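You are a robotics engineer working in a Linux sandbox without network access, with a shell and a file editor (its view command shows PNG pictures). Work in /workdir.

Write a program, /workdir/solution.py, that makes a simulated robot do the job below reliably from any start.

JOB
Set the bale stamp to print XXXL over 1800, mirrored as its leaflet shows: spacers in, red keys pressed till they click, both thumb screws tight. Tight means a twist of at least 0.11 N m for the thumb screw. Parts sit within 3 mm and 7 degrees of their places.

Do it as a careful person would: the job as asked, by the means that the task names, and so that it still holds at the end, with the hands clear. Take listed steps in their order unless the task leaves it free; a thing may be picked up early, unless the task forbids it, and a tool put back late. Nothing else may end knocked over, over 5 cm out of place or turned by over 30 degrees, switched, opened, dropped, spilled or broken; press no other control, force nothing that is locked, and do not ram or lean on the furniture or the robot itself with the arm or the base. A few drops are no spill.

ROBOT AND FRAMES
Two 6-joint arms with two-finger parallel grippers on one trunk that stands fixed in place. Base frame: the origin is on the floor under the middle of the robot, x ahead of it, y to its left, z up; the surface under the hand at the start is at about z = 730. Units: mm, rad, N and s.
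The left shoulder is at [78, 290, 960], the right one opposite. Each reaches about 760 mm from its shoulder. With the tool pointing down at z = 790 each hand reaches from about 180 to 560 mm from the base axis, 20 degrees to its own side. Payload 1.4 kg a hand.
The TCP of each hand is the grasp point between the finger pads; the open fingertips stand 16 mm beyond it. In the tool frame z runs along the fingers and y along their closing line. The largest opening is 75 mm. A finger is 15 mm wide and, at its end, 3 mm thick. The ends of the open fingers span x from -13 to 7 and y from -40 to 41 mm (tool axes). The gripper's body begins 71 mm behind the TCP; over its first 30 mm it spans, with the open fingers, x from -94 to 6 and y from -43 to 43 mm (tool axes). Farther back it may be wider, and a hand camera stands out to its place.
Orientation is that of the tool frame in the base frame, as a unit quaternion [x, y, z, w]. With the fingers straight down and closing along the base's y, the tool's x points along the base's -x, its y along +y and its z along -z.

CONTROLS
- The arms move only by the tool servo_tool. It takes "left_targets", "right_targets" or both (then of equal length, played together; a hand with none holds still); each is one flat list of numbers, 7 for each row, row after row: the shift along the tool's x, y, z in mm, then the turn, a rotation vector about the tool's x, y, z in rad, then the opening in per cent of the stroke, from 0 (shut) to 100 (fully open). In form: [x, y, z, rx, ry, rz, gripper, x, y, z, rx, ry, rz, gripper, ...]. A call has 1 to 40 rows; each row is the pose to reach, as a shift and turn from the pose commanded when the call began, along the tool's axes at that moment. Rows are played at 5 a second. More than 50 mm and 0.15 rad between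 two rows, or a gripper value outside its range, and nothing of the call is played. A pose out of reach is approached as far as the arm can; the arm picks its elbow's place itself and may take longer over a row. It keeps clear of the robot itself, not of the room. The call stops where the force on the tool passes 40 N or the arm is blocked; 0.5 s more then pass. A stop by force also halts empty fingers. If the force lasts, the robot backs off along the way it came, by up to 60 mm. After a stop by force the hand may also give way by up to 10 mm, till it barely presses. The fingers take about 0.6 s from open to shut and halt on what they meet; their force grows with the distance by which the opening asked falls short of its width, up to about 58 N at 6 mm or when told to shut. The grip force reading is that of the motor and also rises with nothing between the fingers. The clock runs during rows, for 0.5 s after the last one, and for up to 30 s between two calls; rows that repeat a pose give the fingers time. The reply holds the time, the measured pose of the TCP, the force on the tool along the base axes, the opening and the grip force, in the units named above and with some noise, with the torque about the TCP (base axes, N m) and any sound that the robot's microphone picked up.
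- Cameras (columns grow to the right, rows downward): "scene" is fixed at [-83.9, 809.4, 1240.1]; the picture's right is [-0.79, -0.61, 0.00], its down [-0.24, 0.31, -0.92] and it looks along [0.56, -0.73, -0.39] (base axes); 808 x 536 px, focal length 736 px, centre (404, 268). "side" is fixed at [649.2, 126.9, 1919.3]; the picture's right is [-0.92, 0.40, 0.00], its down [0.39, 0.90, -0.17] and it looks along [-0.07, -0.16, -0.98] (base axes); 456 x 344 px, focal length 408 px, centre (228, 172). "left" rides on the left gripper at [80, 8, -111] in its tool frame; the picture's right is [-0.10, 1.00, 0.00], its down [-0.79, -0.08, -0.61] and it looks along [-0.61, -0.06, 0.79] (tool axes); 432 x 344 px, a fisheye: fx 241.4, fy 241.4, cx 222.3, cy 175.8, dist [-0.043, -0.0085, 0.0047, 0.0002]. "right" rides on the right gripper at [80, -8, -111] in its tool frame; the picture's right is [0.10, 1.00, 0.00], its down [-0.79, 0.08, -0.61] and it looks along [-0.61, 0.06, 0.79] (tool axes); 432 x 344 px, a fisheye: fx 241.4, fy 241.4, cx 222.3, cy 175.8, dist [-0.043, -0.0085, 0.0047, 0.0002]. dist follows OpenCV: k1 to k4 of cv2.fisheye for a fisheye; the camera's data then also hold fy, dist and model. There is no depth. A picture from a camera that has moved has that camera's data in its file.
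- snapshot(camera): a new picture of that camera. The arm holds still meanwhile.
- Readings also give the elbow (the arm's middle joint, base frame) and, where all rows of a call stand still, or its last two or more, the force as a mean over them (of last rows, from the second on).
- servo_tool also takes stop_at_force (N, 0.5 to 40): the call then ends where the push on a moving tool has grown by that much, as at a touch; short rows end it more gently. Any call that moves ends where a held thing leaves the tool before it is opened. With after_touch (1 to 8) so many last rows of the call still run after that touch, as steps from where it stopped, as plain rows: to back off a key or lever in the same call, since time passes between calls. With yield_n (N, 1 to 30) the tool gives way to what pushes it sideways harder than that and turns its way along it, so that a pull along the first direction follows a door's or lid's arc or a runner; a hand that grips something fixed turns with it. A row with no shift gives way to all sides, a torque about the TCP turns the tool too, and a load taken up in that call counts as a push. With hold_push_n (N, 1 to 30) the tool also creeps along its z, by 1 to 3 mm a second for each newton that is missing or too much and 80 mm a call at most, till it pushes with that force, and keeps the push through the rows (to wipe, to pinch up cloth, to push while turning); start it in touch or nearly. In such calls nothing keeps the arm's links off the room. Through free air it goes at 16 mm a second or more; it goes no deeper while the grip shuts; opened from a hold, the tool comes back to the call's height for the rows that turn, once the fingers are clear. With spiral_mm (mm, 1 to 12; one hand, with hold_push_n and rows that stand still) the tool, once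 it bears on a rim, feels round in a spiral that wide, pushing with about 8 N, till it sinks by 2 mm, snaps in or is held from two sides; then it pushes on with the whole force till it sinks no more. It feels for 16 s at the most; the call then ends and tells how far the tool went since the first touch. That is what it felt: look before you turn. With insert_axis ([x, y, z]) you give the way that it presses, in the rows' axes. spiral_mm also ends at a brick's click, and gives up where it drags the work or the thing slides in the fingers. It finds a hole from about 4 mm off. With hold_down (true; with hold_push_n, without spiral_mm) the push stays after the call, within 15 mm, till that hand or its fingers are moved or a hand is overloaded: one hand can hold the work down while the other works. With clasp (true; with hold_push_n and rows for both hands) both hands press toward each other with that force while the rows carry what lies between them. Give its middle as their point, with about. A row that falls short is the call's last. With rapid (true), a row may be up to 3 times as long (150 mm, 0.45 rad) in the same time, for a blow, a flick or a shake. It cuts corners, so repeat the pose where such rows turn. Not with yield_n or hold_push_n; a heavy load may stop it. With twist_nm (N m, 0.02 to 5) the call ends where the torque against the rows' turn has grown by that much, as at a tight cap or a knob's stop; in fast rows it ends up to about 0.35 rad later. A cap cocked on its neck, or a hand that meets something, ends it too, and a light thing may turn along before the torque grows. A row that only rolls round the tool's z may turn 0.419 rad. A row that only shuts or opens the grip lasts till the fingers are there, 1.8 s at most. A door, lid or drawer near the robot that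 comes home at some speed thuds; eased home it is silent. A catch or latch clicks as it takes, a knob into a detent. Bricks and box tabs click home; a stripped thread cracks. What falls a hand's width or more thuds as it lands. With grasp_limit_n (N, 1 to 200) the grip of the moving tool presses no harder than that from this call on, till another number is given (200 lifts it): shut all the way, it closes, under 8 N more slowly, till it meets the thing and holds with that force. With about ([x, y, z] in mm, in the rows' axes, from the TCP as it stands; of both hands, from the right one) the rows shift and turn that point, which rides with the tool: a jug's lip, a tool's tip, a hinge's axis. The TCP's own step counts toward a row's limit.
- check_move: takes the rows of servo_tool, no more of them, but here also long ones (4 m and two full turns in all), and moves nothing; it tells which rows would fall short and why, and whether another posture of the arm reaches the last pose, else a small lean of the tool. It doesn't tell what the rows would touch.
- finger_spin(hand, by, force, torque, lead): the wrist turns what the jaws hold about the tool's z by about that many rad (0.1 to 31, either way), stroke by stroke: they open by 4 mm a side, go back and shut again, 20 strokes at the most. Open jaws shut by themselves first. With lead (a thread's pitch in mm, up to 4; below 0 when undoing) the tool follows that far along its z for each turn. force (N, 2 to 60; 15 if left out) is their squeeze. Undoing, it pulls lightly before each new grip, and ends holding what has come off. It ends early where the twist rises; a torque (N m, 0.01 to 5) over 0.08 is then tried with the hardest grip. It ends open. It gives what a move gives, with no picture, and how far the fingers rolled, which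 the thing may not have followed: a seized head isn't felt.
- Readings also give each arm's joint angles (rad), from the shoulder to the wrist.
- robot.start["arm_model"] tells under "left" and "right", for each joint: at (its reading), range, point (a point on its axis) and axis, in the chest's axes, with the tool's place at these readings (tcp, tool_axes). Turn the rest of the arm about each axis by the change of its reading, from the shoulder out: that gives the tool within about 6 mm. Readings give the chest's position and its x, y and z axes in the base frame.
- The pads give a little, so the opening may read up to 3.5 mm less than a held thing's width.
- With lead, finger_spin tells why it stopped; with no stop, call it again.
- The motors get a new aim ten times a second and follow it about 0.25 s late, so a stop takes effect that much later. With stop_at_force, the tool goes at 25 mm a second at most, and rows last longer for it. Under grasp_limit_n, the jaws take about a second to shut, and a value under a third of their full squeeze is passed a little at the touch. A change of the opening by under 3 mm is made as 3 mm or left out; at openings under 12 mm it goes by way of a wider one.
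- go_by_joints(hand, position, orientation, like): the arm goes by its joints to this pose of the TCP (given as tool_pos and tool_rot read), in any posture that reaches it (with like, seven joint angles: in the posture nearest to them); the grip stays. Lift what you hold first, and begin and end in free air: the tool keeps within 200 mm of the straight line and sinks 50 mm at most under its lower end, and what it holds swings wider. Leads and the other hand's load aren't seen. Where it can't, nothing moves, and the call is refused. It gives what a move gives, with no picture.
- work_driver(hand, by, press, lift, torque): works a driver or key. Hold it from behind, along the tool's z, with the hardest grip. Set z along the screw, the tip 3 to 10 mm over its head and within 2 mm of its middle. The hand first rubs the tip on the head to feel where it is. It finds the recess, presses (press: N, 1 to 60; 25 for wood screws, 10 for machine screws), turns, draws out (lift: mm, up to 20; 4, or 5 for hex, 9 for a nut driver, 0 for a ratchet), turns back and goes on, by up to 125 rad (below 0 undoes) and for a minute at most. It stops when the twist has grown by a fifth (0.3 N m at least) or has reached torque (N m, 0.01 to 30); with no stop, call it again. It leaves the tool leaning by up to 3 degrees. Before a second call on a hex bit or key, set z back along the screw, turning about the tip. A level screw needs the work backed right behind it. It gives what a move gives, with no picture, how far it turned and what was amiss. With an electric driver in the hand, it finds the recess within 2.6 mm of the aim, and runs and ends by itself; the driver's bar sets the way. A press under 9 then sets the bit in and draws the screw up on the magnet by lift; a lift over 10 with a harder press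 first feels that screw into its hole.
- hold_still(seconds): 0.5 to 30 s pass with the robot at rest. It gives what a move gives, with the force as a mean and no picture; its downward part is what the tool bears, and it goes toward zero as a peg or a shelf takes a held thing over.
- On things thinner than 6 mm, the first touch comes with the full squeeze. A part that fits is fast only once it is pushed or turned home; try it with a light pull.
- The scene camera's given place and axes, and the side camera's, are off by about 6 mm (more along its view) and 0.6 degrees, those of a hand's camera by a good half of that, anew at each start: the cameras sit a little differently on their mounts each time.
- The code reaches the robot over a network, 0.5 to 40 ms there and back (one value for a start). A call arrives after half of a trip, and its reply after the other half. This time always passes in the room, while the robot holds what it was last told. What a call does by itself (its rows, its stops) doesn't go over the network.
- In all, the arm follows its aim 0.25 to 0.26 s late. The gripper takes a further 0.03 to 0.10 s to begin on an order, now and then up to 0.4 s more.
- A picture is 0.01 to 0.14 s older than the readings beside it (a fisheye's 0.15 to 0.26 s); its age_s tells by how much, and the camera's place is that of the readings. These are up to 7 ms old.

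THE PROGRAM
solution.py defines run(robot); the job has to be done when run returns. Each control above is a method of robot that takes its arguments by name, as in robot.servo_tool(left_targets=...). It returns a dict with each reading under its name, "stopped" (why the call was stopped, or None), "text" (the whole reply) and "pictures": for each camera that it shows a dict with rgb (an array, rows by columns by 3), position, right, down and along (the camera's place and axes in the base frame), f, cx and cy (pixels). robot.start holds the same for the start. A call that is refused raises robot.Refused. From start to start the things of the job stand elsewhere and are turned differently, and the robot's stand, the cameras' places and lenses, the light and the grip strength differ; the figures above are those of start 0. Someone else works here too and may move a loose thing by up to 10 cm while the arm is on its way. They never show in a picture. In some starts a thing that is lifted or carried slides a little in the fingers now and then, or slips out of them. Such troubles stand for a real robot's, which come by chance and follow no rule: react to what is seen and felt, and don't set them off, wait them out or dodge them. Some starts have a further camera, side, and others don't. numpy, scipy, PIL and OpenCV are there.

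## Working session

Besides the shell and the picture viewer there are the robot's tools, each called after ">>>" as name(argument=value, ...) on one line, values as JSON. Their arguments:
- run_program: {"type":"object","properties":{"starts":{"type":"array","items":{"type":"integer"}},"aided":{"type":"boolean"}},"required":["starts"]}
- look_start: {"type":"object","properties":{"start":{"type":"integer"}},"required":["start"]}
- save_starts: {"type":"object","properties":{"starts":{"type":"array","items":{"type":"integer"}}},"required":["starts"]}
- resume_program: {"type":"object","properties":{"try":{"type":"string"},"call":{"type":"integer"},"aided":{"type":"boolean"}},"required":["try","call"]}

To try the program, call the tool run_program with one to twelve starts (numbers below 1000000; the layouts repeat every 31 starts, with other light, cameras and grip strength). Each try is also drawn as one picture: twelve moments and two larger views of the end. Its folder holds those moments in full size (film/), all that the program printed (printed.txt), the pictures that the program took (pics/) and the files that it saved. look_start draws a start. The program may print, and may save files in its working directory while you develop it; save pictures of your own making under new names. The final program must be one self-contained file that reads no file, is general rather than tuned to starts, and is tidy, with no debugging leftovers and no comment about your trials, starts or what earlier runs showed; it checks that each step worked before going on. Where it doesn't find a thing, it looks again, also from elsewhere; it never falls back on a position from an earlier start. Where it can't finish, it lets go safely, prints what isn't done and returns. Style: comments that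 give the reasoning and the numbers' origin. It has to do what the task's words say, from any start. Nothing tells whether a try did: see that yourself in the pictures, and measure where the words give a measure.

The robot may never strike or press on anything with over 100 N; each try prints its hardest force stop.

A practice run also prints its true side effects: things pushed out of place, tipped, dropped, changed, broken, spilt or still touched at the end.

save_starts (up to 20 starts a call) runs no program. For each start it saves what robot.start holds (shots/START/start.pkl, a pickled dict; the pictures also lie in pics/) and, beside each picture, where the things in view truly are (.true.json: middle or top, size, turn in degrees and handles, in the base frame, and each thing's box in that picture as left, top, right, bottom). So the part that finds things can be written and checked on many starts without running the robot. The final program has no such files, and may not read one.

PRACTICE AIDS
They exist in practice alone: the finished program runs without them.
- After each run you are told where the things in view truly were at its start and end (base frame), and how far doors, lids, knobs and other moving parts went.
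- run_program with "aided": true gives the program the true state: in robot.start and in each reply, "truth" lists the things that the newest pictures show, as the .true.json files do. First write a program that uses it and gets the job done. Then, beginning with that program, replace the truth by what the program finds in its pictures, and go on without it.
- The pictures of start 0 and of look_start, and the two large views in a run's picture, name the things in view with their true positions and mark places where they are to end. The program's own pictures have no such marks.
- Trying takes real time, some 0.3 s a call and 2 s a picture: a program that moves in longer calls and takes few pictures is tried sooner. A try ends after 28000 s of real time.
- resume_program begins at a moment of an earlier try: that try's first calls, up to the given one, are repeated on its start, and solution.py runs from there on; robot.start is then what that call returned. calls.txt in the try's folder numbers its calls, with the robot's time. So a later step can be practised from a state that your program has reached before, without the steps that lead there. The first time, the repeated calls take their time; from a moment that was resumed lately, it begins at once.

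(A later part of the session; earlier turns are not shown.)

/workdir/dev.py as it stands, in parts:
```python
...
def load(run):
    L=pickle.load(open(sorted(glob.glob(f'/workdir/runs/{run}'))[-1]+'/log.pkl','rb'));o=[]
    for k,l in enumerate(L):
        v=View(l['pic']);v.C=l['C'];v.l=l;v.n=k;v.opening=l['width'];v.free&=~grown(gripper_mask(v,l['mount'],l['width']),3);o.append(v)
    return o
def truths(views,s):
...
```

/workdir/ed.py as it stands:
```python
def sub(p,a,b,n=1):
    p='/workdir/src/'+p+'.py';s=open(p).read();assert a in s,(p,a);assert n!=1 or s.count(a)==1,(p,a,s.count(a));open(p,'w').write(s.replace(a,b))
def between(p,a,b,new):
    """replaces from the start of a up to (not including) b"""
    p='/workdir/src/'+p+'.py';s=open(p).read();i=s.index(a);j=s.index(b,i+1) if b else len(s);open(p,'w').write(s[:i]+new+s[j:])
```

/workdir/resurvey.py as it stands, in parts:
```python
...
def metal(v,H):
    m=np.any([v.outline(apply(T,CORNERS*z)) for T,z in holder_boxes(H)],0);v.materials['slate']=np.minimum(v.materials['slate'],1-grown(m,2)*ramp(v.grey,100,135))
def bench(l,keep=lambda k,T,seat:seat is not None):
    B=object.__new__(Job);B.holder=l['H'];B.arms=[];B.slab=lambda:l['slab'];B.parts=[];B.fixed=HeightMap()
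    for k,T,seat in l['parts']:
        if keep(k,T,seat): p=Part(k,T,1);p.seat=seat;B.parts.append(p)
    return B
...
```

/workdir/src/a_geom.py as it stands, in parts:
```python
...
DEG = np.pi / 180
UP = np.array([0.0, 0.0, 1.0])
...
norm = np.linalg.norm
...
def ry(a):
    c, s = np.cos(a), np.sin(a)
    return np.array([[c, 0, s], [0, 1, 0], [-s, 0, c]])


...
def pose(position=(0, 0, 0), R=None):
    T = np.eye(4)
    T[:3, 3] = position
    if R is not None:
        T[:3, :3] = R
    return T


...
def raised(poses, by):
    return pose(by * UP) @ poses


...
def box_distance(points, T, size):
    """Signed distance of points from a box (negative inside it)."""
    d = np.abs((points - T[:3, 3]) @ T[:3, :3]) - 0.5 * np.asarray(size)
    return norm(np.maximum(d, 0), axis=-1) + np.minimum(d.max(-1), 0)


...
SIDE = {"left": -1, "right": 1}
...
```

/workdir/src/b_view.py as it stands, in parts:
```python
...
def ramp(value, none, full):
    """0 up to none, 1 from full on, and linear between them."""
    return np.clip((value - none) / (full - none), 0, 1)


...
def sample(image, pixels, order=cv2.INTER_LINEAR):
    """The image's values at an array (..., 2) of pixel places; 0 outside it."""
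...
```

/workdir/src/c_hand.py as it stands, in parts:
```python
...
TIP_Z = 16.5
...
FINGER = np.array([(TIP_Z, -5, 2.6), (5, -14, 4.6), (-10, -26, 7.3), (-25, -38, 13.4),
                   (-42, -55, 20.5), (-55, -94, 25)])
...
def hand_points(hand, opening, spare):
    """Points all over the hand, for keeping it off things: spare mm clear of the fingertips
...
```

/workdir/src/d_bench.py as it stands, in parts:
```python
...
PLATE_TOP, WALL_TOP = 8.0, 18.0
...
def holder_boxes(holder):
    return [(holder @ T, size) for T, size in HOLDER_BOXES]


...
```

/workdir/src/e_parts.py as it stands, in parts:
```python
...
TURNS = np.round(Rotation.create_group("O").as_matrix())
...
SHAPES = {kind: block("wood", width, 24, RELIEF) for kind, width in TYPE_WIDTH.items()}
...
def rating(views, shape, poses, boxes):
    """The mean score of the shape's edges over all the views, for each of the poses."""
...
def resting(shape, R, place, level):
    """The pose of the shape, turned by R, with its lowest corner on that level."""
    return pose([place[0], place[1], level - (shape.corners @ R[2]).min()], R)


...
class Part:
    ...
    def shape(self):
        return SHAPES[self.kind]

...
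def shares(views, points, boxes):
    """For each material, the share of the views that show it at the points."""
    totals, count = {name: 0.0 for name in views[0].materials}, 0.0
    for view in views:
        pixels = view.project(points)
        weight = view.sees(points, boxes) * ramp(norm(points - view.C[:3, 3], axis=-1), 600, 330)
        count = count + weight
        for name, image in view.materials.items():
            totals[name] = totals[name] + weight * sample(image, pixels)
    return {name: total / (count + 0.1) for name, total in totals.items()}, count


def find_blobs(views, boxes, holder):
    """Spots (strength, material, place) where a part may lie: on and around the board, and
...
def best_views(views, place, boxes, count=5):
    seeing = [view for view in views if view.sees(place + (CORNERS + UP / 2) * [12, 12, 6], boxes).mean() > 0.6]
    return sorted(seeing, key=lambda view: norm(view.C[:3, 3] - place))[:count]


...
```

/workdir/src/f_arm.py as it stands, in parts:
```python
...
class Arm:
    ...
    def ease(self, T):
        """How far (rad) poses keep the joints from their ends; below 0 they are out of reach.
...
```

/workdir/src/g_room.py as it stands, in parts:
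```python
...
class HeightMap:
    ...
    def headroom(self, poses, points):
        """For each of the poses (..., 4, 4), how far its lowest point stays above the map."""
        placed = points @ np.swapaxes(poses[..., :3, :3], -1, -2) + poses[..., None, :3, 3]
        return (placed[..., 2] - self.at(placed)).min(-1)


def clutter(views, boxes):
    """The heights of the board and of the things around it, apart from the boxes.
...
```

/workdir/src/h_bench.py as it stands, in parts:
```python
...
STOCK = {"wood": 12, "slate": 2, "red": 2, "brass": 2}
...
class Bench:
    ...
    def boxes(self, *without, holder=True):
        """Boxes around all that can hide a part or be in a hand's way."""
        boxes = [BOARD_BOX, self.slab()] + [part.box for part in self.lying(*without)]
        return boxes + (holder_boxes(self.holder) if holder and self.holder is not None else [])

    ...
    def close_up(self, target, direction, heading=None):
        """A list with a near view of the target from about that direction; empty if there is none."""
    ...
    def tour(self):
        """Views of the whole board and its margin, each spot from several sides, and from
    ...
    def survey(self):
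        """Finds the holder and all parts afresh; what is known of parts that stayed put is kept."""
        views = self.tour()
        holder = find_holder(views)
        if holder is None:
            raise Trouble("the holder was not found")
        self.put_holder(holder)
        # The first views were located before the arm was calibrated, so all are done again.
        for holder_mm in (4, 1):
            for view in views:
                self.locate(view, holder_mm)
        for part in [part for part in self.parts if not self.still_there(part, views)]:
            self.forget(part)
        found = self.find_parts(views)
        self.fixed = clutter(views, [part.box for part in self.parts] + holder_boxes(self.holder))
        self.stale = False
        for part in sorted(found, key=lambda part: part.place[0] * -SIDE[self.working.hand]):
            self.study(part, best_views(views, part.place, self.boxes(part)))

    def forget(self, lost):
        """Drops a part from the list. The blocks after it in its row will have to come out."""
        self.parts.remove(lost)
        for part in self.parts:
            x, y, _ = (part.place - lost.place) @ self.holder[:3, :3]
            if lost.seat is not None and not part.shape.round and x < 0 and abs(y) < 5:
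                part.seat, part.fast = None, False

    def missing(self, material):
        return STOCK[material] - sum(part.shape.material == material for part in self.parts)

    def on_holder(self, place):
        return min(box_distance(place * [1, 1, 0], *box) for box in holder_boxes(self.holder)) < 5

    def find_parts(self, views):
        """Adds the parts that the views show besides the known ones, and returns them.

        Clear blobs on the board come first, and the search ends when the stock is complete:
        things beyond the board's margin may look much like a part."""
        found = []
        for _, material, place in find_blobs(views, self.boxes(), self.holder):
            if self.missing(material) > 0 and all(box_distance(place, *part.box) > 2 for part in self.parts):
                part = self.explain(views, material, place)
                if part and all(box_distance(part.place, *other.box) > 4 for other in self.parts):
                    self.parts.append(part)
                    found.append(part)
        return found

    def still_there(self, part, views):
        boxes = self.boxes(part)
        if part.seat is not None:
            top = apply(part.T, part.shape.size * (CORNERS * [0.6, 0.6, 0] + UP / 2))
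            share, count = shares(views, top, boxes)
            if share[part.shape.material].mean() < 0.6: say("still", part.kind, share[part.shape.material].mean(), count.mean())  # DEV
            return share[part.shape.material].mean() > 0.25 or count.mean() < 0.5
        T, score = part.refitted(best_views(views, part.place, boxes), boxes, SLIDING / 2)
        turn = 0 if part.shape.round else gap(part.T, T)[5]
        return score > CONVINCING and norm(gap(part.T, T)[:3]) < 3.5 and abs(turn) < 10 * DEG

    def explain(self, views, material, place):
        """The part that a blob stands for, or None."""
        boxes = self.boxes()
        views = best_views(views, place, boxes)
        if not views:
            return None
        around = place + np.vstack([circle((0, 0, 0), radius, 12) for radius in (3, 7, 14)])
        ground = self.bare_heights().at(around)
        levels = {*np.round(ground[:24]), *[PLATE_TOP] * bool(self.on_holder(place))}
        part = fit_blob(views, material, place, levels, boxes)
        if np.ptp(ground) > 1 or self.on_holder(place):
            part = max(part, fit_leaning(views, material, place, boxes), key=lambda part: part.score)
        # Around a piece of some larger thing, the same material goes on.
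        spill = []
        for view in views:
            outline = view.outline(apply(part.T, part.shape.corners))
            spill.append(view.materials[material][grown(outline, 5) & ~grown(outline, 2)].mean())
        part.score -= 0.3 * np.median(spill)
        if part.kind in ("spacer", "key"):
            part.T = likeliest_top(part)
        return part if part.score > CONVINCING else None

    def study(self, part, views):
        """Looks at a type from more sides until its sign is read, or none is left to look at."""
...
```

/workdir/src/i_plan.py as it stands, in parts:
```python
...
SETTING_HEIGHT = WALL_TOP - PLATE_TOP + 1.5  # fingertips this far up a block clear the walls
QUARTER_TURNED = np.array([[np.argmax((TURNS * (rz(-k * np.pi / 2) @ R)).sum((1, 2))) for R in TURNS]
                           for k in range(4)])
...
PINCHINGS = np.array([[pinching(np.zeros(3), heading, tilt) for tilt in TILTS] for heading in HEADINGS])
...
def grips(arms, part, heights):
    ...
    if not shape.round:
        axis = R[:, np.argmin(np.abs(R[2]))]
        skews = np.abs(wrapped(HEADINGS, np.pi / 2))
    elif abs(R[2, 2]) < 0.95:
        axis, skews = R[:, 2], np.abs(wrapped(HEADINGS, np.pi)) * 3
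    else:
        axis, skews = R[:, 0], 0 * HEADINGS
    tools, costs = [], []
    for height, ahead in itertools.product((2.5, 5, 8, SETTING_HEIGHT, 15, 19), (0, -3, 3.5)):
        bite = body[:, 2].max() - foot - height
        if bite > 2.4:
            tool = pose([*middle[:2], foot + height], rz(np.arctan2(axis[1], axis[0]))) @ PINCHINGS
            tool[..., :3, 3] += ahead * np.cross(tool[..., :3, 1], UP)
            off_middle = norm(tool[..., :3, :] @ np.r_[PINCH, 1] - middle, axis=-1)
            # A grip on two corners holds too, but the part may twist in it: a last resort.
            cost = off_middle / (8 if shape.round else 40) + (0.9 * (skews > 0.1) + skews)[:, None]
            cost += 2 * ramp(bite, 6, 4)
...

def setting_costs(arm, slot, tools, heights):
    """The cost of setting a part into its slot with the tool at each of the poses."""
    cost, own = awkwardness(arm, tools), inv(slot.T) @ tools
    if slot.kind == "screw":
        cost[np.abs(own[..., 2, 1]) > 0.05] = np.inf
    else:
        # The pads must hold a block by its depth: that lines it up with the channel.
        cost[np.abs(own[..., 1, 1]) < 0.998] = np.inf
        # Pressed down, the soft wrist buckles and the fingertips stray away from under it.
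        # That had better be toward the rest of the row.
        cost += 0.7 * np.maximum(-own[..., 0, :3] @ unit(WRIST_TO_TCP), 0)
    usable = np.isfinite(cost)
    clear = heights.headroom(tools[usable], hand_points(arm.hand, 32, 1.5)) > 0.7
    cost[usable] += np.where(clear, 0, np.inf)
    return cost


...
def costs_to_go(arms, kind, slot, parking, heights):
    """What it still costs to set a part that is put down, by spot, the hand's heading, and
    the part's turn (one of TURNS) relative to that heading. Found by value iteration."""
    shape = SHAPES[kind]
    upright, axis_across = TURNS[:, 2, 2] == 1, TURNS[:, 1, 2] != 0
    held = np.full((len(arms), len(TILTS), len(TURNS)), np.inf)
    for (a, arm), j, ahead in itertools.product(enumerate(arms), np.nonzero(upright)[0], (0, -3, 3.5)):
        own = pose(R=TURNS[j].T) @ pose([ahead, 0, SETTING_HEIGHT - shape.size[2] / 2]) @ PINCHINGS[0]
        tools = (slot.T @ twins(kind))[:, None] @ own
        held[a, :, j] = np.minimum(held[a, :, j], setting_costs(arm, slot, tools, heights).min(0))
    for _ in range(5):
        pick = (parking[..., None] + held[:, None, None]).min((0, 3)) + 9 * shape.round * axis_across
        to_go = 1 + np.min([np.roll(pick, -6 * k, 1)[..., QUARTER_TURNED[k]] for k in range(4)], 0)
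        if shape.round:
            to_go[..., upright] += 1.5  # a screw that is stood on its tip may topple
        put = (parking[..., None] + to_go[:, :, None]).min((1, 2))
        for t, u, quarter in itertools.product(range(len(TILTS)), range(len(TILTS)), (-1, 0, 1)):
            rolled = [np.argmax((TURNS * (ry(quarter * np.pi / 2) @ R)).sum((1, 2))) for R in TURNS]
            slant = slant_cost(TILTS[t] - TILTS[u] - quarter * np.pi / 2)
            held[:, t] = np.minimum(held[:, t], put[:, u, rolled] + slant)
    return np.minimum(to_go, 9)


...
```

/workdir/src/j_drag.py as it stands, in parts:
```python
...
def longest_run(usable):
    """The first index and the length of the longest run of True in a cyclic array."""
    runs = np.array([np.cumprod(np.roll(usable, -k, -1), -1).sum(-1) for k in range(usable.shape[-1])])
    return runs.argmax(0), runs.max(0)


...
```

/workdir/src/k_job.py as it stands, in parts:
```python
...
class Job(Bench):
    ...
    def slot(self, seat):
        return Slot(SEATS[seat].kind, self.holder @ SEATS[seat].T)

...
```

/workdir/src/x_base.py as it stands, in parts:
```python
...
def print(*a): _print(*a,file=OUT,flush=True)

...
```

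View /workdir/v/a.png

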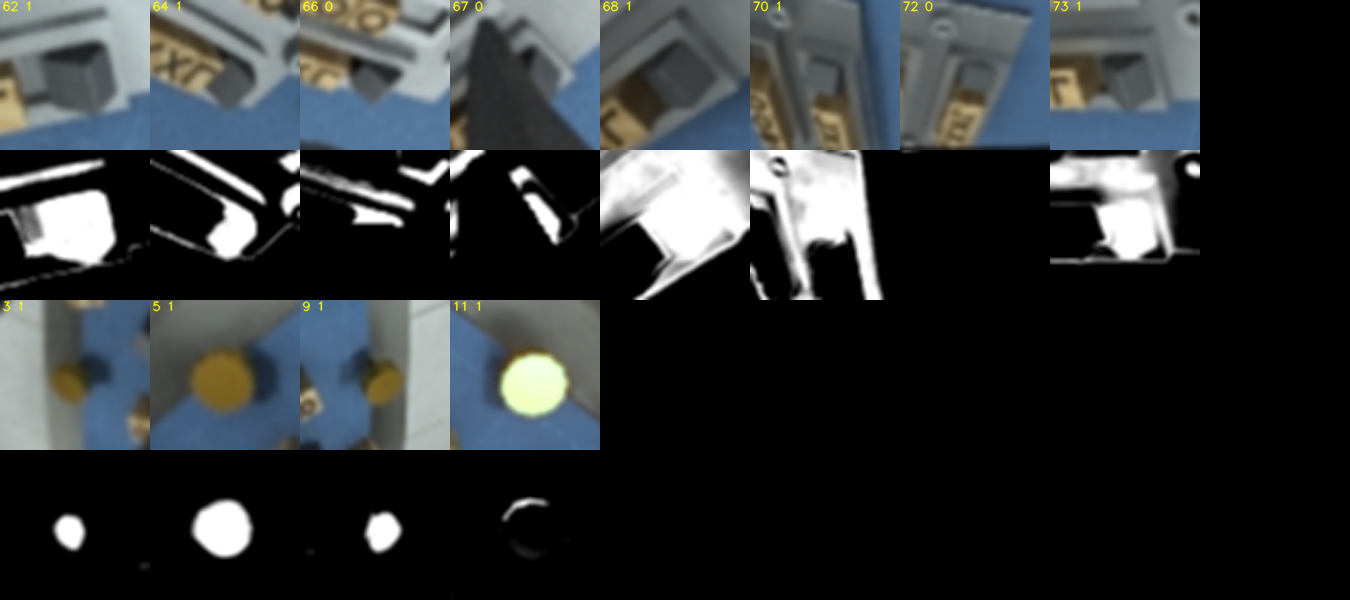

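```bash
cd /workdir && for r in 12 20; do grep -E "screw in|peek|tight|screw stands|transfer screw" runs/017_start$r/out.txt | sed -E 's/ at \[[^]]*\]//g; s/ M \[[^]]*\]//g; s/ +/ /g' | cut -c1-130;  grep -B7 "tight after" runs/017_start$r/out.txt | grep stroke | sed -E 's/ at \[[^]]*\]//g; s/ +/ /g'; done; grep -n "BOSS\|SCREW_\|HEAD_GRIP\|PLATE_TOP\|CHANNEL_HALF" src/d_bench.py | head; sed -n 46,71p src/c_hand.py
```

```text
transfer screw [168.24 142.09 11. ] [0. 0. 1.] left 0.46 True tilt 38 [-83.02 59.62 25.7 ] [0. 0. 1.]
 peek [-84.34 59.53 30.71] [([445.0, 184.0, 771.0], 0)]
 screw in [ 0.26 -0.39 1.86] l 664.6 F [-3.1, 1.4, 6.7] w 23.2
 peek [-83.27 58.91 26.08] [([444.0, 183.0, 766.0], 0)]
screw stands 0.52
tighten left 524.9999999999999 180.0
 look 68 l tighten [-0.74 0.07 0.4 ] 0.59 0.50 [ 2.6 54.3 -3.38] 
 look 69 l tighten [-0.19 0.13 -0.01] 0.68 0.50 [ 2.62 54.5 -3.4 ] 
 look 70 l tighten [-0.48 -0.02 0.32] 0.72 0.50 [ 2.66 54.46 -3.44] 
 look 71 l tighten [-0.79 -0.17 -0.23] 0.68 0.50 [ 2.68 54.59 -3.52] 
 look 72 l tighten [-0.12 -0.19 -0.06] 0.72 0.52 [ 2.69 54.78 -3.58] 
 look 73 l tighten [-0.1 -0.68 -0.15] 0.72 0.49 [ 2.66 54.91 -3.59] 
 look 74 l tighten [ 0.21 -0.3 -0.17] 0.72 0.50 [ 2.53 55.12 -3.64] 
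 look 75 l tighten [-0.25 0.18 0.19] 0.62 0.49 [ 2.72 55.16 -3.82] 
 look 76 l tighten [-0.12 -0.1 0.75] 0.63 0.52 [ 2.61 55.09 -3.74] 
 look 77 l tighten [-0.04 0.23 0.33] 0.66 0.49 [ 2.58 55.24 -3.73] 
 look 78 l tighten [-0.02 -0.15 -0.17] 0.67 0.49 [ 2.5 55.23 -3.7 ] 
 look 79 l tighten [-0.23 -0.75 -0.41] 0.66 0.50 [ 2.4 55.5 -3.86] 
 look 80 l tighten [-0.3 -0.39 0.11] 0.62 0.49 [ 2.52 55.51 -3.96] 
 look 81 l tighten [-0.15 -0.34 0.08] 0.67 0.52 [ 2.18 56.54 -4.95] 
tight after 6.02
 look 82 l tighten [-0.79 -0.01 -0.24] 0.76 0.52 [ 2.15 56.65 -4.97] 
transfer screw [ 9.23 -164.07 11. ] [0. 0. 1.] left 0.04 True tilt -12 [87.32 48.54 25.7 ] [0. 0. 1.]
 peek [86.51 49.98 32.13] [([436.0, 13.0, 772.0], 0)]
 screw in [-0.2 0.24 1.84] l 1098.6 F [-0.6, -0.2, 2.6] w 23.7
 peek [87.6 48.85 26.06] [([435.0, 12.0, 766.0], 0)]
screw stands 0.65
tighten left 502.5 180.0
 look 98 l tighten [0.09 0.06 0.65] 0.75 0.56 [ 1.74 54.89 -4.88] 
 look 99 l tighten [-0.15 -0.07 -0.1 ] 0.74 0.54 [ 1.66 54.58 -4.96] 
 look 100 l tighten [-0.25 0.12 -0.28] 0.72 0.53 [ 1.68 54.37 -5.03] 
 look 101 l tighten [-0.28 -0.14 -0.33] 0.72 0.53 [ 1.62 54.17 -5.22] 
 look 102 l tighten [0.03 0.9 0.92] 0.74 0.53 [ 1.54 53.87 -5.26] 
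 look 103 l tighten [-0.28 -0.39 -0.16] 0.72 0.53 [ 1.39 53.69 -5.45] 
 look 104 l tighten [-0.18 0.05 -0.45] 0.72 0.53 [ 1.46 53.71 -5.45] 
 look 105 l tighten [-0.21 -0.69 -0.22] 0.71 0.48 [ 1.35 53.37 -5.51] 
 look 106 l tighten [-0.38 0.32 0.23] 0.72 0.52 [ 1.27 53.31 -5.48] 
 look 107 l tighten [-0.16 -0.53 -0.82] 0.71 0.50 [ 1.28 53.13 -5.47] 
 look 108 l tighten [-0.45 0.34 0.53] 0.72 0.53 [ 1.33 53.24 -5.65] 
 look 109 l tighten [-0.24 -0.23 -0.29] 0.71 0.51 [ 1.14 52.81 -5.76] 
 look 110 l tighten [-0.37 0.11 -0.45] 0.71 0.50 [ 1.07 52.8 -5.82] 
 look 111 l tighten [-0.06 0.43 0.35] 0.72 0.54 [ 1.01 52.82 -5.91] 
tight after 6.02
 look 112 l tighten [-0.1 -0.04 0.22] 0.76 0.59 [ 1.19 54.99 -5.91] 
 stroke 179 [-1. -6. 9. -7. -3. 14.] l 936.7 F [2.9, -0.2, 2.8] M [0.0, 0.23, 0.16] w 23.2
 stroke 13 [-212. 27. -51. 27. -6. 2710.] l 955.1 F [4.4, -0.8, 3.9] M [0.19, 0.33, -0.18] w 23.2
 stroke 1 [-213. -8. 8. 5. -3. 2905.] l 968.4 F [2.8, -0.6, 3.8] M [0.11, 0.38, -0.13] w 23.6
 stroke 179 [ 0. -3. 2. -8. 5. 17.] l 1362.8 F [2.1, -1.4, 3.7] M [0.04, 0.14, 0.2] w 23.2
 stroke 13 [-180. 44. -89. 53. -6. 2743.] l 1379.9 F [-1.4, 0.8, 0.1] M [-0.18, -0.15, 0.14] w 23.4
 stroke 1 [-186. 3. -10. 7. -0. 2935.] l 1392.6 F [2.8, -1.4, 3.6] M [0.06, 0.04, -0.06] w 23.6
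transfer screw [235.8 -14.48 11. ] [0. 0. 1.] right 0.24 True tilt -12 [-98.04 31.52 25.7 ] [0. 0. 1.]
 peek [-97.67 33.03 32.21] [([468.0, 47.0, 773.0], 0)]
 screw in [0.22 0.13 0.46] r 872.9 F [-1.3, 0.6, 0.6] w 23.8
 peek [-97.94 31.77 24.65] [([467.0, 48.0, 766.0], 0)]
screw stands 0.68
tighten left 172.49999999999997 59.99999999999999
 look 88 l tighten [0.01 0.19 0.79] 0.83 0.59 [-12.47 42.93 7.12] 
 look 89 l tighten [-0.54 -0.04 0.19] 0.78 0.63 [-12.54 43.21 6.93] 
 look 90 l tighten [-0.7 0.13 -0.36] 0.81 0.61 [-12.45 43.73 6.64] 
 look 91 l tighten [-0.23 -0.2 -0.04] 0.81 0.62 [-12.55 44.52 6.37] 
 look 92 l tighten [-0.46 -0.3 -0.34] 0.81 0.59 [-12.5 44.62 6.36] 
 look 93 l tighten [-0.21 0.19 -0.13] 0.73 0.63 [-12.55 44.97 6.15] 
 look 94 l tighten [-0.19 0.63 0.26] 0.77 0.59 [-12.62 45.8 5.65] 
 look 95 l tighten [-0.36 0.57 0.68] 0.77 0.62 [-12.67 46. 5.61] 
 look 96 l tighten [0.02 0.11 0.42] 0.81 0.62 [-12.72 46.32 5.54] 
 look 97 l tighten [-0.38 0.09 0.18] 0.77 0.63 [-12.79 46.56 5.42] 
 look 98 l tighten [-0.28 0.04 0.14] 0.80 0.63 [-12.8 46.82 5.38] 
 look 99 l tighten [-0.58 0.18 0.73] 0.72 0.62 [-12.58 46.98 5.12] 
 look 100 l tighten [-0.51 -0.17 -0.11] 0.80 0.63 [-12.65 47.39 5.02] 
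 look 101 l tighten [-0.19 -0.09 0.3 ] 0.80 0.63 [-12.69 47.61 4.9 ] 
 look 102 l tighten [-0.19 -0.2 -0.08] 0.76 0.63 [-12.75 48.02 4.77] 
 look 103 l tighten [-0.16 -0.28 -0.49] 0.80 0.61 [-12.55 48.34 4.66] 
 look 104 l tighten [ 0.11 -0.29 -0.2 ] 0.80 0.60 [-12.51 48.67 4.5 ] 
 look 105 l tighten [0.46 0.05 0.57] 0.79 0.61 [-12.6 48.96 4.43] 
 look 106 l tighten [ 0.31 -0.14 0.4 ] 0.79 0.60 [-12.59 49.25 4.3 ] 
 land l tighten h12 off [0.6 1. 3. ] lag [ 0 0 -16 18 6 9] [0.1, 0.8, 0.6] [0.46 1. 1.14 1.02 1.56 1.81]
 look 107 l tighten [-0.18 -0.03 0.01] 0.79 0.61 [-12.49 49.49 4.15] 
 look 108 l tighten [-0.4 0.28 0.23] 0.75 0.58 [-12.34 49.68 4.01] 
 look 109 l tighten [ 0.19 -0.29 -0.09] 0.79 0.63 [-12.53 49.78 4.07] 
 look 110 l tighten [-0.38 0.6 0.55] 0.75 0.60 [-12.37 49.94 3.89] 
 look 111 l tighten [-0.02 0.25 -0.05] 0.79 0.61 [-12.33 50.07 3.88] 
 look 112 l tighten [-0.34 0.2 0.31] 0.79 0.58 [-12.32 50.23 3.8 ] 
 look 113 l tighten [-0.56 0.33 0.28] 0.78 0.62 [-12.29 50.41 3.67] 
 look 114 l tighten [-1.33 0.32 -0.13] 0.71 0.63 [-12.31 50.44 3.6 ] 
 look 115 l tighten [ 0.54 -0.36 0.34] 0.78 0.61 [-12.33 51.46 3.34] 
 look 116 l tighten [ 0.22 -0.01 -0.1 ] 0.79 0.63 [-12.41 51.61 3.33] 
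 look 117 l tighten [-0.69 0.05 0.03] 0.74 0.57 [-9.03 51.79 3.13] 
 look 118 l tighten [-0.89 0.39 0.45] 0.65 0.62 [-8.86 54.06 1.84] 
 look 119 l tighten [ 0.12 -0.12 0.64] 0.77 0.20 [-8.86 54.06 1.84] 
 look 120 l tighten [-0.11 -0.69 -0.04] 0.77 0.18 [-8.05 61.44 -1.97] 
 look 121 l tighten [-0.02 -0.23 0.82] 0.65 0.63 [-7.64 67.12 -5.3 ] 
 look 122 l tighten [ 0.06 -0.59 0.07] 0.75 0.52 [-10.18 63.7 -3.82] 
 look 123 l tighten [ 0.44 -0.63 -0.28] 0.69 0.60 [-11.17 63.52 -3.67] 
 look 124 l tighten [-0.16 0.05 0.6 ] 0.65 0.59 [-10.52 65.52 -4.96] 
 look 125 l tighten [-0.53 0.18 0.5 ] 0.67 0.58 [-10.58 66.05 -5.19] 
 land l tighten h12 off [0.2 1.5 3.2] lag [ 1 -1 -13 13 6 9] [-0.5, 0.2, 2.0] [0.43 1.16 0.84 1.16 1.56 1.79]
tight after 5.98
 look 126 l tighten [-0.4 -0.08 0.1 ] 0.80 0.66 [-13.53 66.75 -5.27] 
transfer screw [128.35 156.3 11. ] [0. 0. 1.] right 0.24 True tilt -12 [72.11 58.84 25.7 ] [0. 0. 1.]
 peek [71.63 56. 31.41] [([491.0, -121.0, 772.0], 2)]
 screw in [-1.06 -2.74 3.68] r 1451.4 F [-1.7, -1.8, 5.6] w 23.4
 peek [69.87 55.81 27.94] [([491.0, -122.0, 769.0], 2)]
 peek [71.43 56.85 32.15] [([491.0, -121.0, 773.0], 2)]
 screw in [-1.32 -2.95 3.24] r 1456.5 F [-3.1, -2.7, 5.1] w 23.4
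 peek [69.6 55.47 27.51] [([491.0, -121.0, 769.0], 2)]
 peek [73.21 56.79 30.86] [([492.0, -123.0, 772.0], 2)]
 screw in [-0.89 -0.66 2.43] r 1461.6 F [2.0, 0.5, 1.9] w 23.1
 peek [71.7 58.31 26.64] [([493.0, -123.0, 767.0], 1)]
screw stands 0.65
tighten right 202.49999999999997 180.0
 look 130 r tighten [-1.22 -1.25 -0.37] 0.76 0.55 [-13.46 66.99 -5.72] 
 look 131 r tighten [-0.14 -0.74 -0.16] 0.75 0.62 [-12.08 69.34 -6.8 ] 
 look 132 r tighten [-0.79 -0.61 -0.31] 0.75 0.60 [-11.97 69.23 -6.77] 
 look 133 r tighten [-0.52 -0.36 -0.28] 0.75 0.62 [-10.88 71.02 -7.72] 
 look 134 r tighten [-0.85 -0.22 -0.24] 0.79 0.58 [-10.72 70.87 -7.8 ] 
 look 135 r tighten [-0.79 -0.02 0.16] 0.75 0.56 [-10.65 70.84 -7.69] 
 look 136 r tighten [-0.3 0.09 -0.15] 0.79 0.54 [-10.66 70.99 -7.7 ] 
 look 137 r tighten [-0.73 -0.55 -0.11] 0.79 0.56 [-10.64 71.2 -7.67] 
 look 138 r tighten [-1.12 -0.03 0.3 ] 0.75 0.62 [-10.66 71.57 -7.51] 
 look 139 r tighten [-0.77 0.13 0.41] 0.79 0.57 [-10.6 71.6 -7.55] 
 look 140 r tighten [-0.32 -0.31 0.3 ] 0.71 0.59 [-10.64 71.84 -7.45] 
 look 141 r tighten [-0.16 -0.48 -0.37] 0.79 0.60 [-10.65 71.99 -7.38] 
 land r tighten h12 off [-1.8 1.1 2.5] lag [ 2 -2 -6 10 5 6] [-0.6, 0.7, 0.6] [ 0.49 0.96 1.15 1.04 1.6 -1.51]
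 look 142 r tighten [0.02 0.69 1.12] 0.71 0.59 [-10.66 72.26 -7.25] 
tight after 5.98
 look 143 r tighten [-0.64 0.28 0.59] 0.83 0.76 [-10.81 72. -6.95] 
 stroke 19 [ -22. -201. 398. -196. -3. 687.] l 1405.4 F [3.9, -1.2, 3.9] M [0.09, 0.01, -0.17] w 23.4
 stroke 3 [ -20. -293. 569. -274. -0. 970.] l 1418.5 F [2.4, -0.3, 4.0] M [0.12, -0.07, -0.22] w 23.8
 stroke 175 [ 3. -4. -1. -6. -2. -79.] r 1731.9 F [-3.4, -0.8, 0.3] M [0.05, -0.12, 0.0] w 23.4
 stroke 1 [ 186. 2. -21. 26. -3. -2940.] r 1751.6 F [2.4, 2.5, 4.2] M [-0.12, 0.39, -0.24] w 23.8
16:PLATE_TOP, WALL_TOP = 8.0, 18.0
18:CHANNEL_HALF = np.array([55.0, 11.3])
20:BOSS_X, BOSS_RADIUS = (-86.0, 86.0), 8.5
21:PLATE_BOX = (pose([0, 0, PLATE_TOP / 2]), (200, 100, PLATE_TOP))
25:                + [(pose([x, 0, WALL_TOP / 2]), (17, 17, WALL_TOP)) for x in BOSS_X])
26:PLATE_OUTLINE = cut(rectangle(-100, 100, -50, 50, PLATE_TOP), 8, trim=2)
33:    + [cut(circle((x, 0, WALL_TOP), BOSS_RADIUS, 14), 8) for x in BOSS_X])
128:    flat = level_points(np.arange(-420, 421, cell), np.arange(-270, 271, cell), PLATE_TOP)
                         reach, 15, max(0.3, reach / 5), masked=False)
                 for view in views for side in (-1, 1)]
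        x, information = solve(lambda x: np.concatenate(
            [m.residual(nudged(MOUNT[hand], x * MOUNT_SIGMA)) for m in found]), x)
    # The profile's own errors are the same in every view, so all count as half of one.
    return x, np.linalg.cholesky(information / (2 * len(views)) + 1e-6 * np.eye(6)).T


def hand_points(hand, opening, spare):
    """Points all over the hand, for keeping it off things: spare mm clear of the fingertips
    and more farther up, where an error of angle adds to that."""
    points = []
    for z in (TIP_Z, 12, 6, 0, -8, -16, -25, -34, -42, -48, -55, -66):
        back, outer = (np.interp(-z, -FINGER[:, 0], FINGER[:, k]) for k in (1, 2))
        clear = spare + 0.02 * (TIP_Z - z)
        xs = np.linspace(back - clear, 6.8 + clear, 2 + int(-back / 14))
        ys = np.linspace(0, outer + clear, 2 + int(outer / 14))
        points += [(x, side * (opening / 2 + y), z) for x in xs for y in ys for side in (-1, 1)]
    palm = level_points(np.linspace(-98, 10, 7), np.linspace(-45, 45, 7), -66).reshape(-1, 3)
    camera = MOUNT[hand][:3, 3]
    boom = np.linspace((-10, 0, -98), camera + 12 * UP, 8)
    housing = [apply(MOUNT[hand], np.array(c) * 14) for c in itertools.product((-1, 0, 1), repeat=3)]
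    motors = [circle((-WRIST_TO_TCP[0], 0, z), r, 8) for z, r in ((-120, 40), (-166, 70))]
    return np.vstack([points, palm, boom, housing, *motors])
```

```bash
cd /workdir && cat src/j_drag.py; sed -n 258,348p src/e_parts.py
```

```text
# ======================================================================================
# Where the holder has to lie. Blocks are set with the hand turned along the rows, and the
# screws are turned with it upright, and both shorten the reach. So a holder that lies far
# off is first drawn nearer, as a person would do.
# ======================================================================================

# The leaflet's rows from the handle's end on, which is the order in which they print.
ROWS = (("X", "X", "X", "L", "spacer", "key"), ("1", "8", "0", "0", "spacer", "key"))
SCREW_ENTERED, SCREW_HOME = 25.7, 20.0  # height of its middle at the thread's start and end
HEAD_GRIP = 6.5 + PINCH[2] - 0.4  # the upright TCP's height over a screw's middle


def longest_run(usable):
    """The first index and the length of the longest run of True in a cyclic array."""
    runs = np.array([np.cumprod(np.roll(usable, -k, -1), -1).sum(-1) for k in range(usable.shape[-1])])
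    return runs.argmax(0), runs.max(0)


def holder_costs(arms, holders):
    """How awkward the whole job is with the holder at each of the poses (n, 4, 4)."""
    cost = 0.0
    for x, y in itertools.product((-48, 0, 45), ROW_Y):
        tools = holders[:, None, None] @ pose([x, y, WALL_TOP + 1.5]) @ PINCHINGS[::12, 3:6]
        each = np.array([awkwardness(arm, tools) for arm in arms])
        cost += np.clip(each.min((0, 2)), 0.1, 2).mean(1) + 3 * np.isinf(each).all((0, 2, 3))
        cost += np.minimum(each.min((2, 3)), 0.6).mean(0)  # if both arms reach, less is passed over
    for x in BOSS_X:
        tools = holders[:, None] @ pose([x, 0, WALL_TOP + 5]) @ PINCHINGS[:, 3]
        stroke = np.max([longest_run(arm.ease(tools) > 0.08)[1] for arm in arms], 0)
        cost += 0.4 * ramp(stroke, 12, 7) + 8 * ramp(stroke, 8, 4)
    return cost


def plan_drag(arms, holder, fixed, movable):
    """The holder's poses along the best way to where the job is easiest; it has to keep off
    the fixed parts, and each movable one on the way costs a transfer."""
    xs, ys, yaws = np.arange(-60, 131, 10), np.arange(-170, 21, 10), np.arange(-25, 26, 5) * DEG
    steps = np.stack(np.meshgrid(xs, ys, yaws, indexing="ij"), -1)
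    poses = np.array([slid(holder, step) for step in steps.reshape(-1, 3)])

    def room(part):
        corners = inv(poses) @ np.c_[apply(part.T, part.shape.corners) * [1, 1, 0] + 4 * UP,
                                     np.ones(len(part.shape.corners))].T
        return np.min([box_distance(np.swapaxes(corners[:, :3], 1, 2), *box).min(1)
                       for box in (PLATE_BOX, HANDLE_BOX)], 0)

    toll = 0.1 + sum(0.15 * ramp(room(part), 14, 6) + 50 * (room(part) < 5) for part in fixed)
    plate = np.swapaxes(poses[:, :3] @ np.c_[CORNERS * PLATE_BOX[1], np.ones(8)].T, 1, 2)
    toll = toll + 50 * ~on_board(plate, 5).all(1)
    touched = np.array([room(part) < 10 for part in movable], bool).reshape(len(movable), len(poses))
    index = np.arange(len(poses)).reshape(steps.shape[:3])
    edges = []
    for move in itertools.product((-1, 0, 1), repeat=3):
        a, b = (index[tuple(slice(max(k * m, 0), min(k * m, 0) or None) for m in move)].ravel()
                for k in (-1, 1))
        edges.append((toll[b] * norm(move) + 0.4 * (touched[:, b] & ~touched[:, a]).sum(0), a, b))
    weight, a, b = np.concatenate(edges, 1)
    start = norm(steps, axis=-1).argmin()
    length, before = csgraph.dijkstra(csr_matrix((weight, (a.astype(int), b.astype(int)))),
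                                      indices=start, return_predecessors=True)
    way = [np.argmin(length + holder_costs(arms, poses) + 0.5 * (index.ravel() != start))]
    while way[-1] != start:
        way.append(before[way[-1]])
    return poses[way[::-1]], [part for part, hit in zip(movable, touched) if hit[way[:-1]].any()]


def drag_grip(arms, way, heights):
    """The best grip, over the near channel's frame, for taking the holder along that way."""
    best, width = Grip(np.inf, None, None, 0, 0), 2 * FRAME_HALF[1]
    own = HeightMap()
    for box in HOLDER_BOXES:
        own.add(*box)
    for arm, x, heading, tilt in itertools.product(arms, range(-40, 41, 20), (0, np.pi), (0, 12, 25, 38, 48)):
        tool = pinching(np.array([x, ROW_Y[1], PLATE_TOP + 2.5]), heading, tilt * DEG)
        points = hand_points(arm.hand, width + 7, 0.5)
        if own.headroom(tool, points) > 1 and heights.headroom(way @ tool, points).min() > 1:
            cost = awkwardness(arm, way @ tool).max() + abs(x - 15) / 400
            best = min(best, Grip(cost, arm, tool, width + 7, width), key=lambda grip: grip.cost)
    return best



def read_face(views, face, boxes):
    """How well the face at that pose (z outward) shows each sign in each of four turns, as
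    {(kind, quarter turns): correlation}, and how finely it was seen, in pixels a mm."""
    steps = np.arange(-11.75, 12, 0.5)
    points = apply(face, level_points(steps, steps))
    scores, total, finest = dict.fromkeys(TEMPLATES, 0.0), 1e-9, 0.0
    for view in views:
        toward = view.C[:3, 3] - face[:3, 3]
        fineness = view.focal[0] * (toward @ face[:3, 2]) / (toward @ toward)
        seen = view.sees(points, boxes).astype(np.float32)
        if fineness < 0.25 or seen[10:-10, 10:-10].mean() < 0.7:
            continue
        weight = (fineness * seen[10:-10, 10:-10].mean()) ** 4
        total, finest = total + weight, max(finest, weight**0.25)
        patch = sample(view.rgb[..., 0], view.project(points), cv2.INTER_CUBIC)
        patch = (patch / np.average(patch[8:-8, 8:-8] + 1, weights=seen[8:-8, 8:-8]) - 1) * seen
        for sign, template in TEMPLATES.items():
            even = np.full(template.shape, 1 / template.size, np.float32)
            product, mean, square = (cv2.matchTemplate(*pair, cv2.TM_CCORR) for pair in (
                (patch, template * even), (patch, even), (patch**2, even)))
            # The grain of bare wood varies by under a tenth; that much is not a sign.
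            scores[sign] += weight * (product / np.sqrt(square - mean**2 + 0.1**2)).max()
    return {sign: score / total for sign, score in scores.items()}, finest


def face_poses(part):
    """The poses (z outward) of the middles of the part's faces, but for the one it lies on."""
    faces = [part.T @ pose(R[:, 2] * part.shape.size / 2, R) for R in FACES]
    return [face for face in faces if face[2, 2] > -0.5]


def read_sign(part, views, boxes):
    """Gives a stand-in its kind and true pose if one of its faces clearly shows a sign.

    Otherwise returns its faces, each as (fineness of the best view, best correlation, pose).
    """
    faces, signs = [], []
    for face in face_poses(part):
        scores, fineness = read_face(views, face, boxes)
        faces.append((fineness, max(scores.values()), face))
        signs += [(score, kind, face[:3, :3] @ rz(quarters * np.pi / 2))
                  for (kind, quarters), score in scores.items() if fineness > 0.5]
    signs.sort(key=lambda sign: -sign[0])
    # True signs correlate by 0.8 or more, bare faces by under 0.65. As a 1 is much like a
    # piece of an L or M, and an X like a turned X, the block's width has a say too.
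    if not signs or signs[0][0] < 0.7:
        return faces
    rivals = []
    for score, kind, R in signs[:3]:
        T, fit = Part(kind, resting(SHAPES[kind], R, part.place, part.foot), 0).refitted(views, boxes)
        rivals.append((score + 1.5 * fit, kind, T, fit))
    rivals.sort(key=lambda rival: -rival[0])
    if rivals[0][0] - rivals[1][0] < 0.08:
        return faces
    _, part.kind, part.T, part.score = rivals[0]
    part.doubtful = part.kind == "0"
    return []


def ring_stretch(view, T):
    """By how many mm the ring on a nought at the pose T is longer along its y than its x.

    The block is square, and only this (some 0.13 mm) tells upright from turned."""
    ways, radii = circle((0, 0, 0), 1, 48), np.arange(3.5, 9.6, 0.1)
    for _ in range(3):
        pixels = view.project(apply(T, ways[:, None] * radii[:, None] + 11 * UP))
        red = sample(view.rgb[..., 0], pixels, cv2.INTER_CUBIC)
        wood = np.minimum(red[:, :25].max(1), red[:, -25:].max(1))
        ink = np.maximum((0.3 * red.min(1) + 0.7 * wood)[:, None] - red, 1e-6)
        radius = ink @ radii / ink.sum(1)
        T = T @ pose(2 * radius @ ways / len(ways))
    return 8 * np.mean(radius * (ways[:, 1] ** 2 - ways[:, 0] ** 2))


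def off_board(place):
    """The way from the board's nearest point to the place; zero on the board."""
    return np.r_[place[:2] - np.clip(place[:2], -BOARD_HALF, BOARD_HALF), 0]


def likeliest_top(part):
    """A plain block's pose, with its z out of the face that is most likely its top.

    One that lies beside the board has toppled off it, so its top points away from the board.
    """
    away = unit(off_board(part.place))
    poses = [part.T @ pose(R=rx(k * np.pi / 2)) for k in range(4)]
    T = max(poses, key=lambda T: T[:3, 2] @ (away + 0.7 * UP))
    return resting(part.shape, T[:3, :3], part.place, part.foot)
```

```bash
cd /workdir && python - <<'E'
from ed import *
sub('e_parts','''        count = count + weight
''','''        weight = weight * (1 - sample(view.glare, pixels))
        count = count + weight
''')
sub('h_bench','''        part.score -= 0.3 * np.median(spill)
''','''        part.score -= 0.3 * (min(spill) if self.on_holder(place) else np.median(spill))
''')
sub('h_bench','''        # Around a piece of some larger thing, the same material goes on.
''','''        # Around a piece of some larger thing, the same material goes on. So it seems to do
        # around a spacer on the holder, but only from the sides where the metal is in shade.
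''')
between('h_bench','''        found = self.find_parts(views)
''','''    def forget''','''        found = self.find_parts(views)
        if any(map(self.missing, STOCK)):
            # Look again from other sides, and from close by at the likeliest spots.
            views += self.tour()
            for _, place in itertools.islice(self.unexplained(views), 2):
                views += self.close_up(place, UP)
            found += self.find_parts(views)
        self.stale = False
        for part in sorted(found, key=lambda part: part.place[0] * -SIDE[self.working.hand]):
            self.study(part, best_views(views, part.place, self.boxes(part)))

''')
between('h_bench','''    def find_parts''','''    def still_there''','''    def unexplained(self, views):
        """Yields the material and the place of each blob that may be a missing part.

        Clear blobs on the board come first, and the search ends when the stock is complete:
        things beyond the board's margin may look much like a part."""
        for _, material, place in find_blobs(views, self.boxes(), self.holder):
            if self.missing(material) and all(box_distance(place, *part.box) > 2 for part in self.parts):
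                yield material, place

    def find_parts(self, views):
        """Adds the parts that the views show besides the known ones, and returns them."""
        found = []
        for material, place in self.unexplained(views):
            part = self.explain(views, material, place)
            if part and all(box_distance(part.place, *other.box) > 4 for other in self.parts):
                self.parts.append(part)
                found.append(part)
        self.fixed = clutter(views, [part.box for part in self.parts] + holder_boxes(self.holder))
        return found

''')
between('h_bench','''    def forget''','''    def missing''','''    def after(self, part):
        """The blocks that follow a seated one in its row."""
        ways = [(other, (other.place - part.place) @ self.holder[:3, :3]) for other in self.parts]
        return [other for other, (x, y, _) in ways
                if None not in (part.seat, other.seat) and not other.shape.round and x < 0 and abs(y) < 5]

    def forget(self, lost):
        """Drops a part from the list. The blocks after it in its row will have to come out."""
        for part in self.after(lost):
            part.seat = None
        self.parts.remove(lost)

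''')
sub('h_bench','''        boxes = self.boxes(part)
        if part.seat is not None:
''','''        boxes = self.boxes(part)
        if part.fast or any(other.fast for other in self.after(part)):
            return True
        if part.seat is not None:
''')
sub('j_drag','''        stroke = np.max([longest_run(arm.ease(tools) > 0.08)[1] for arm in arms], 0)
''','''        stroke = np.max([longest_run(np.minimum(arm.ease(tools), arm.ease(raised(tools, 40))) > 0.08)[1]
                         for arm in arms], 0)
''')
sub('i_plan','''QUARTER_TURNED =''','''OFF_MIDDLE = (0, -3, 3.5, -6, 6.5)  # how far ahead of a part's middle the pads may pinch it
QUARTER_TURNED =''')
sub('i_plan','''(2.5, 5, 8, SETTING_HEIGHT, 15, 19), (0, -3, 3.5))''','''(2.5, 5, 8, SETTING_HEIGHT, 15, 19), OFF_MIDDLE)''')
sub('i_plan','''    for (a, arm), j, ahead in itertools.product(enumerate(arms), np.nonzero(upright)[0], (0, -3, 3.5)):
        own = pose(R=TURNS[j].T) @ pose([ahead, 0, SETTING_HEIGHT - shape.size[2] / 2]) @ PINCHINGS[0]
''','''    for (a, arm), j, ahead in itertools.product(enumerate(arms), np.nonzero(upright)[0], OFF_MIDDLE):
        own = pose(R=TURNS[j].T) @ pose([ahead, 0, 15 - shape.size[2] / 2]) @ PINCHINGS[0]
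''')
sub('i_plan','''def setting_costs(''','''def overhang(kind, tools):
    """How far short of its neighbour in the row a block stops because the fingers get there
    first, for the tool's poses in the block's frame. All blocks are about 22 mm high."""
    width, _, height = SHAPES[kind].size
    edges = np.array([(x, 0, z, 1) for z in np.arange(TIP_Z, -10, -1.0)
                      for x in (6.8, np.interp(-z, -FINGER[:, 0], FINGER[:, 1]))]).T
    below = tools[..., 2, :] @ edges < 22 - height / 2
    return np.where(below, tools[..., 0, :] @ edges - width / 2, 0).max(-1).clip(0)


def setting_costs(''')
sub('i_plan','''    usable = np.isfinite(cost)
    clear = heights.headroom(tools[usable], hand_points(arm.hand, 32, 1.5)) > 0.7
    cost[usable] += np.where(clear, 0, np.inf)
    return cost
''','''        cost += (0.5 if slot.kind == "key" else 0.05) * overhang(slot.kind, own)
    usable = np.isfinite(cost)
    room = heights.headroom(tools[usable], hand_points(arm.hand, 32, 1.5))
    cost[usable] += np.where(room > 0.7, (0.4 if slot.kind == "key" else 0.1) * ramp(room, 3.5, 1), np.inf)
    return cost
''')
E
cat > t21.py <<'E'
from resurvey import *
import dev;dev.say=say
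for run in sorted(glob.glob('runs/017_*')):
    V=load(run[5:]);prev=None
    for v in V:
        if v.l['tag']!='set_block': prev=None;continue
        B=bench(v.l,lambda k,T,s:True);p=max([p for p in B.parts if p.seat is not None],key=lambda p:p.seat)
        if p.kind not in('spacer','key'): continue
        metal(v,B.holder);vs=[v]+([prev] if prev else []);prev=v
        r=[rating(vs,p.shape,np.array([resting(p.shape,B.holder[:3,:3]@ry(-a*DEG),p.place+x*B.holder[:3,0],PLATE_TOP+z) for x in (np.arange(-8,3,.5) if a==0 else np.arange(-16,0,.5)) for z in (0,1.5)]),B.boxes(p)).max() for a in (0,30,45,60,75,90)]
        t=min([t for t in truths([v],int(run.split('start')[1]))],key=lambda t:norm(t['p']-p.place))
        print(run[9:],v.n,p.kind,np.array(r),t['tilt'],(t['p']-p.place).round())
E
python t21.py
```

```text
start0 60 spacer [0.35 0.46 0.52 0.52 0.43 0.4 ] 54 [-13.  -6.   2.]
start0 61 spacer [0.43 0.55 0.62 0.66 0.55 0.51] 54 [-13.  -6.   2.]
start0 103 spacer [0.51 0.51 0.48 0.42 0.52 0.42] 0 [ 1.  0. -0.]
start0 106 spacer [0.54 0.52 0.5  0.4  0.55 0.43] 0 [ 1.  1. -0.]
start0 109 key [0.68 0.61 0.55 0.52 0.6  0.49] 0 [-1. -0.  1.]
start12 52 spacer [0.33 0.39 0.41 0.37 0.44 0.38] 0 [ 0. -1. -0.]
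start12 55 spacer [0.5  0.48 0.4  0.45 0.49 0.42] 0 [-1. -0. -0.]
start12 59 key [0.61 0.42 0.48 0.58 0.58 0.6 ] 0 [-2. -0.  1.]
start12 63 key [0.68 0.58 0.6  0.62 0.63 0.65] 0 [-1. -0.  1.]
start2 54 spacer [0.43 0.46 0.48 0.55 0.48 0.45] 0 [ 1.  0. -0.]
start2 57 spacer [0.63 0.61 0.63 0.6  0.67 0.68] 0 [ 2. -0. -0.]
start2 60 key [0.7  0.61 0.66 0.52 0.65 0.65] 0 [-2.  1.  1.]
start2 64 key [0.55 0.38 0.37 0.35 0.52 0.65] 0 [ 2. -1.  1.]
start2 65 key [0.64 0.37 0.45 0.44 0.52 0.67] 0 [ 2. -0.  1.]
start20 72 spacer [0.56 0.52 0.51 0.41 0.55 0.46] 0 [-0. -1. -0.]
start20 75 spacer [0.55 0.63 0.61 0.64 0.63 0.64] 0 [ 2.  0. -0.]
start20 76 spacer [0.5  0.46 0.47 0.5  0.48 0.45] 0 [ 2.  0. -0.]
start20 79 key [0.7  0.57 0.55 0.43 0.45 0.48] 0 [0. 0. 1.]
start20 83 key [0.58 0.41 0.52 0.48 0.61 0.62] 0 [ 2. -0.  1.]
start30 66 spacer [0.64 0.63 0.66 0.63 0.66 0.68] 0 [ 0.  0. -0.]
start30 72 spacer [0.45 0.44 0.43 0.5  0.45 0.44] 0 [ 1. -1. -0.]
start30 75 key [0.61 0.39 0.4  0.58 0.57 0.57] 0 [ 0. -0.  1.]
start30 79 key [0.62 0.38 0.38 0.54 0.5  0.58] 0 [ 2. -1.  1.]
```

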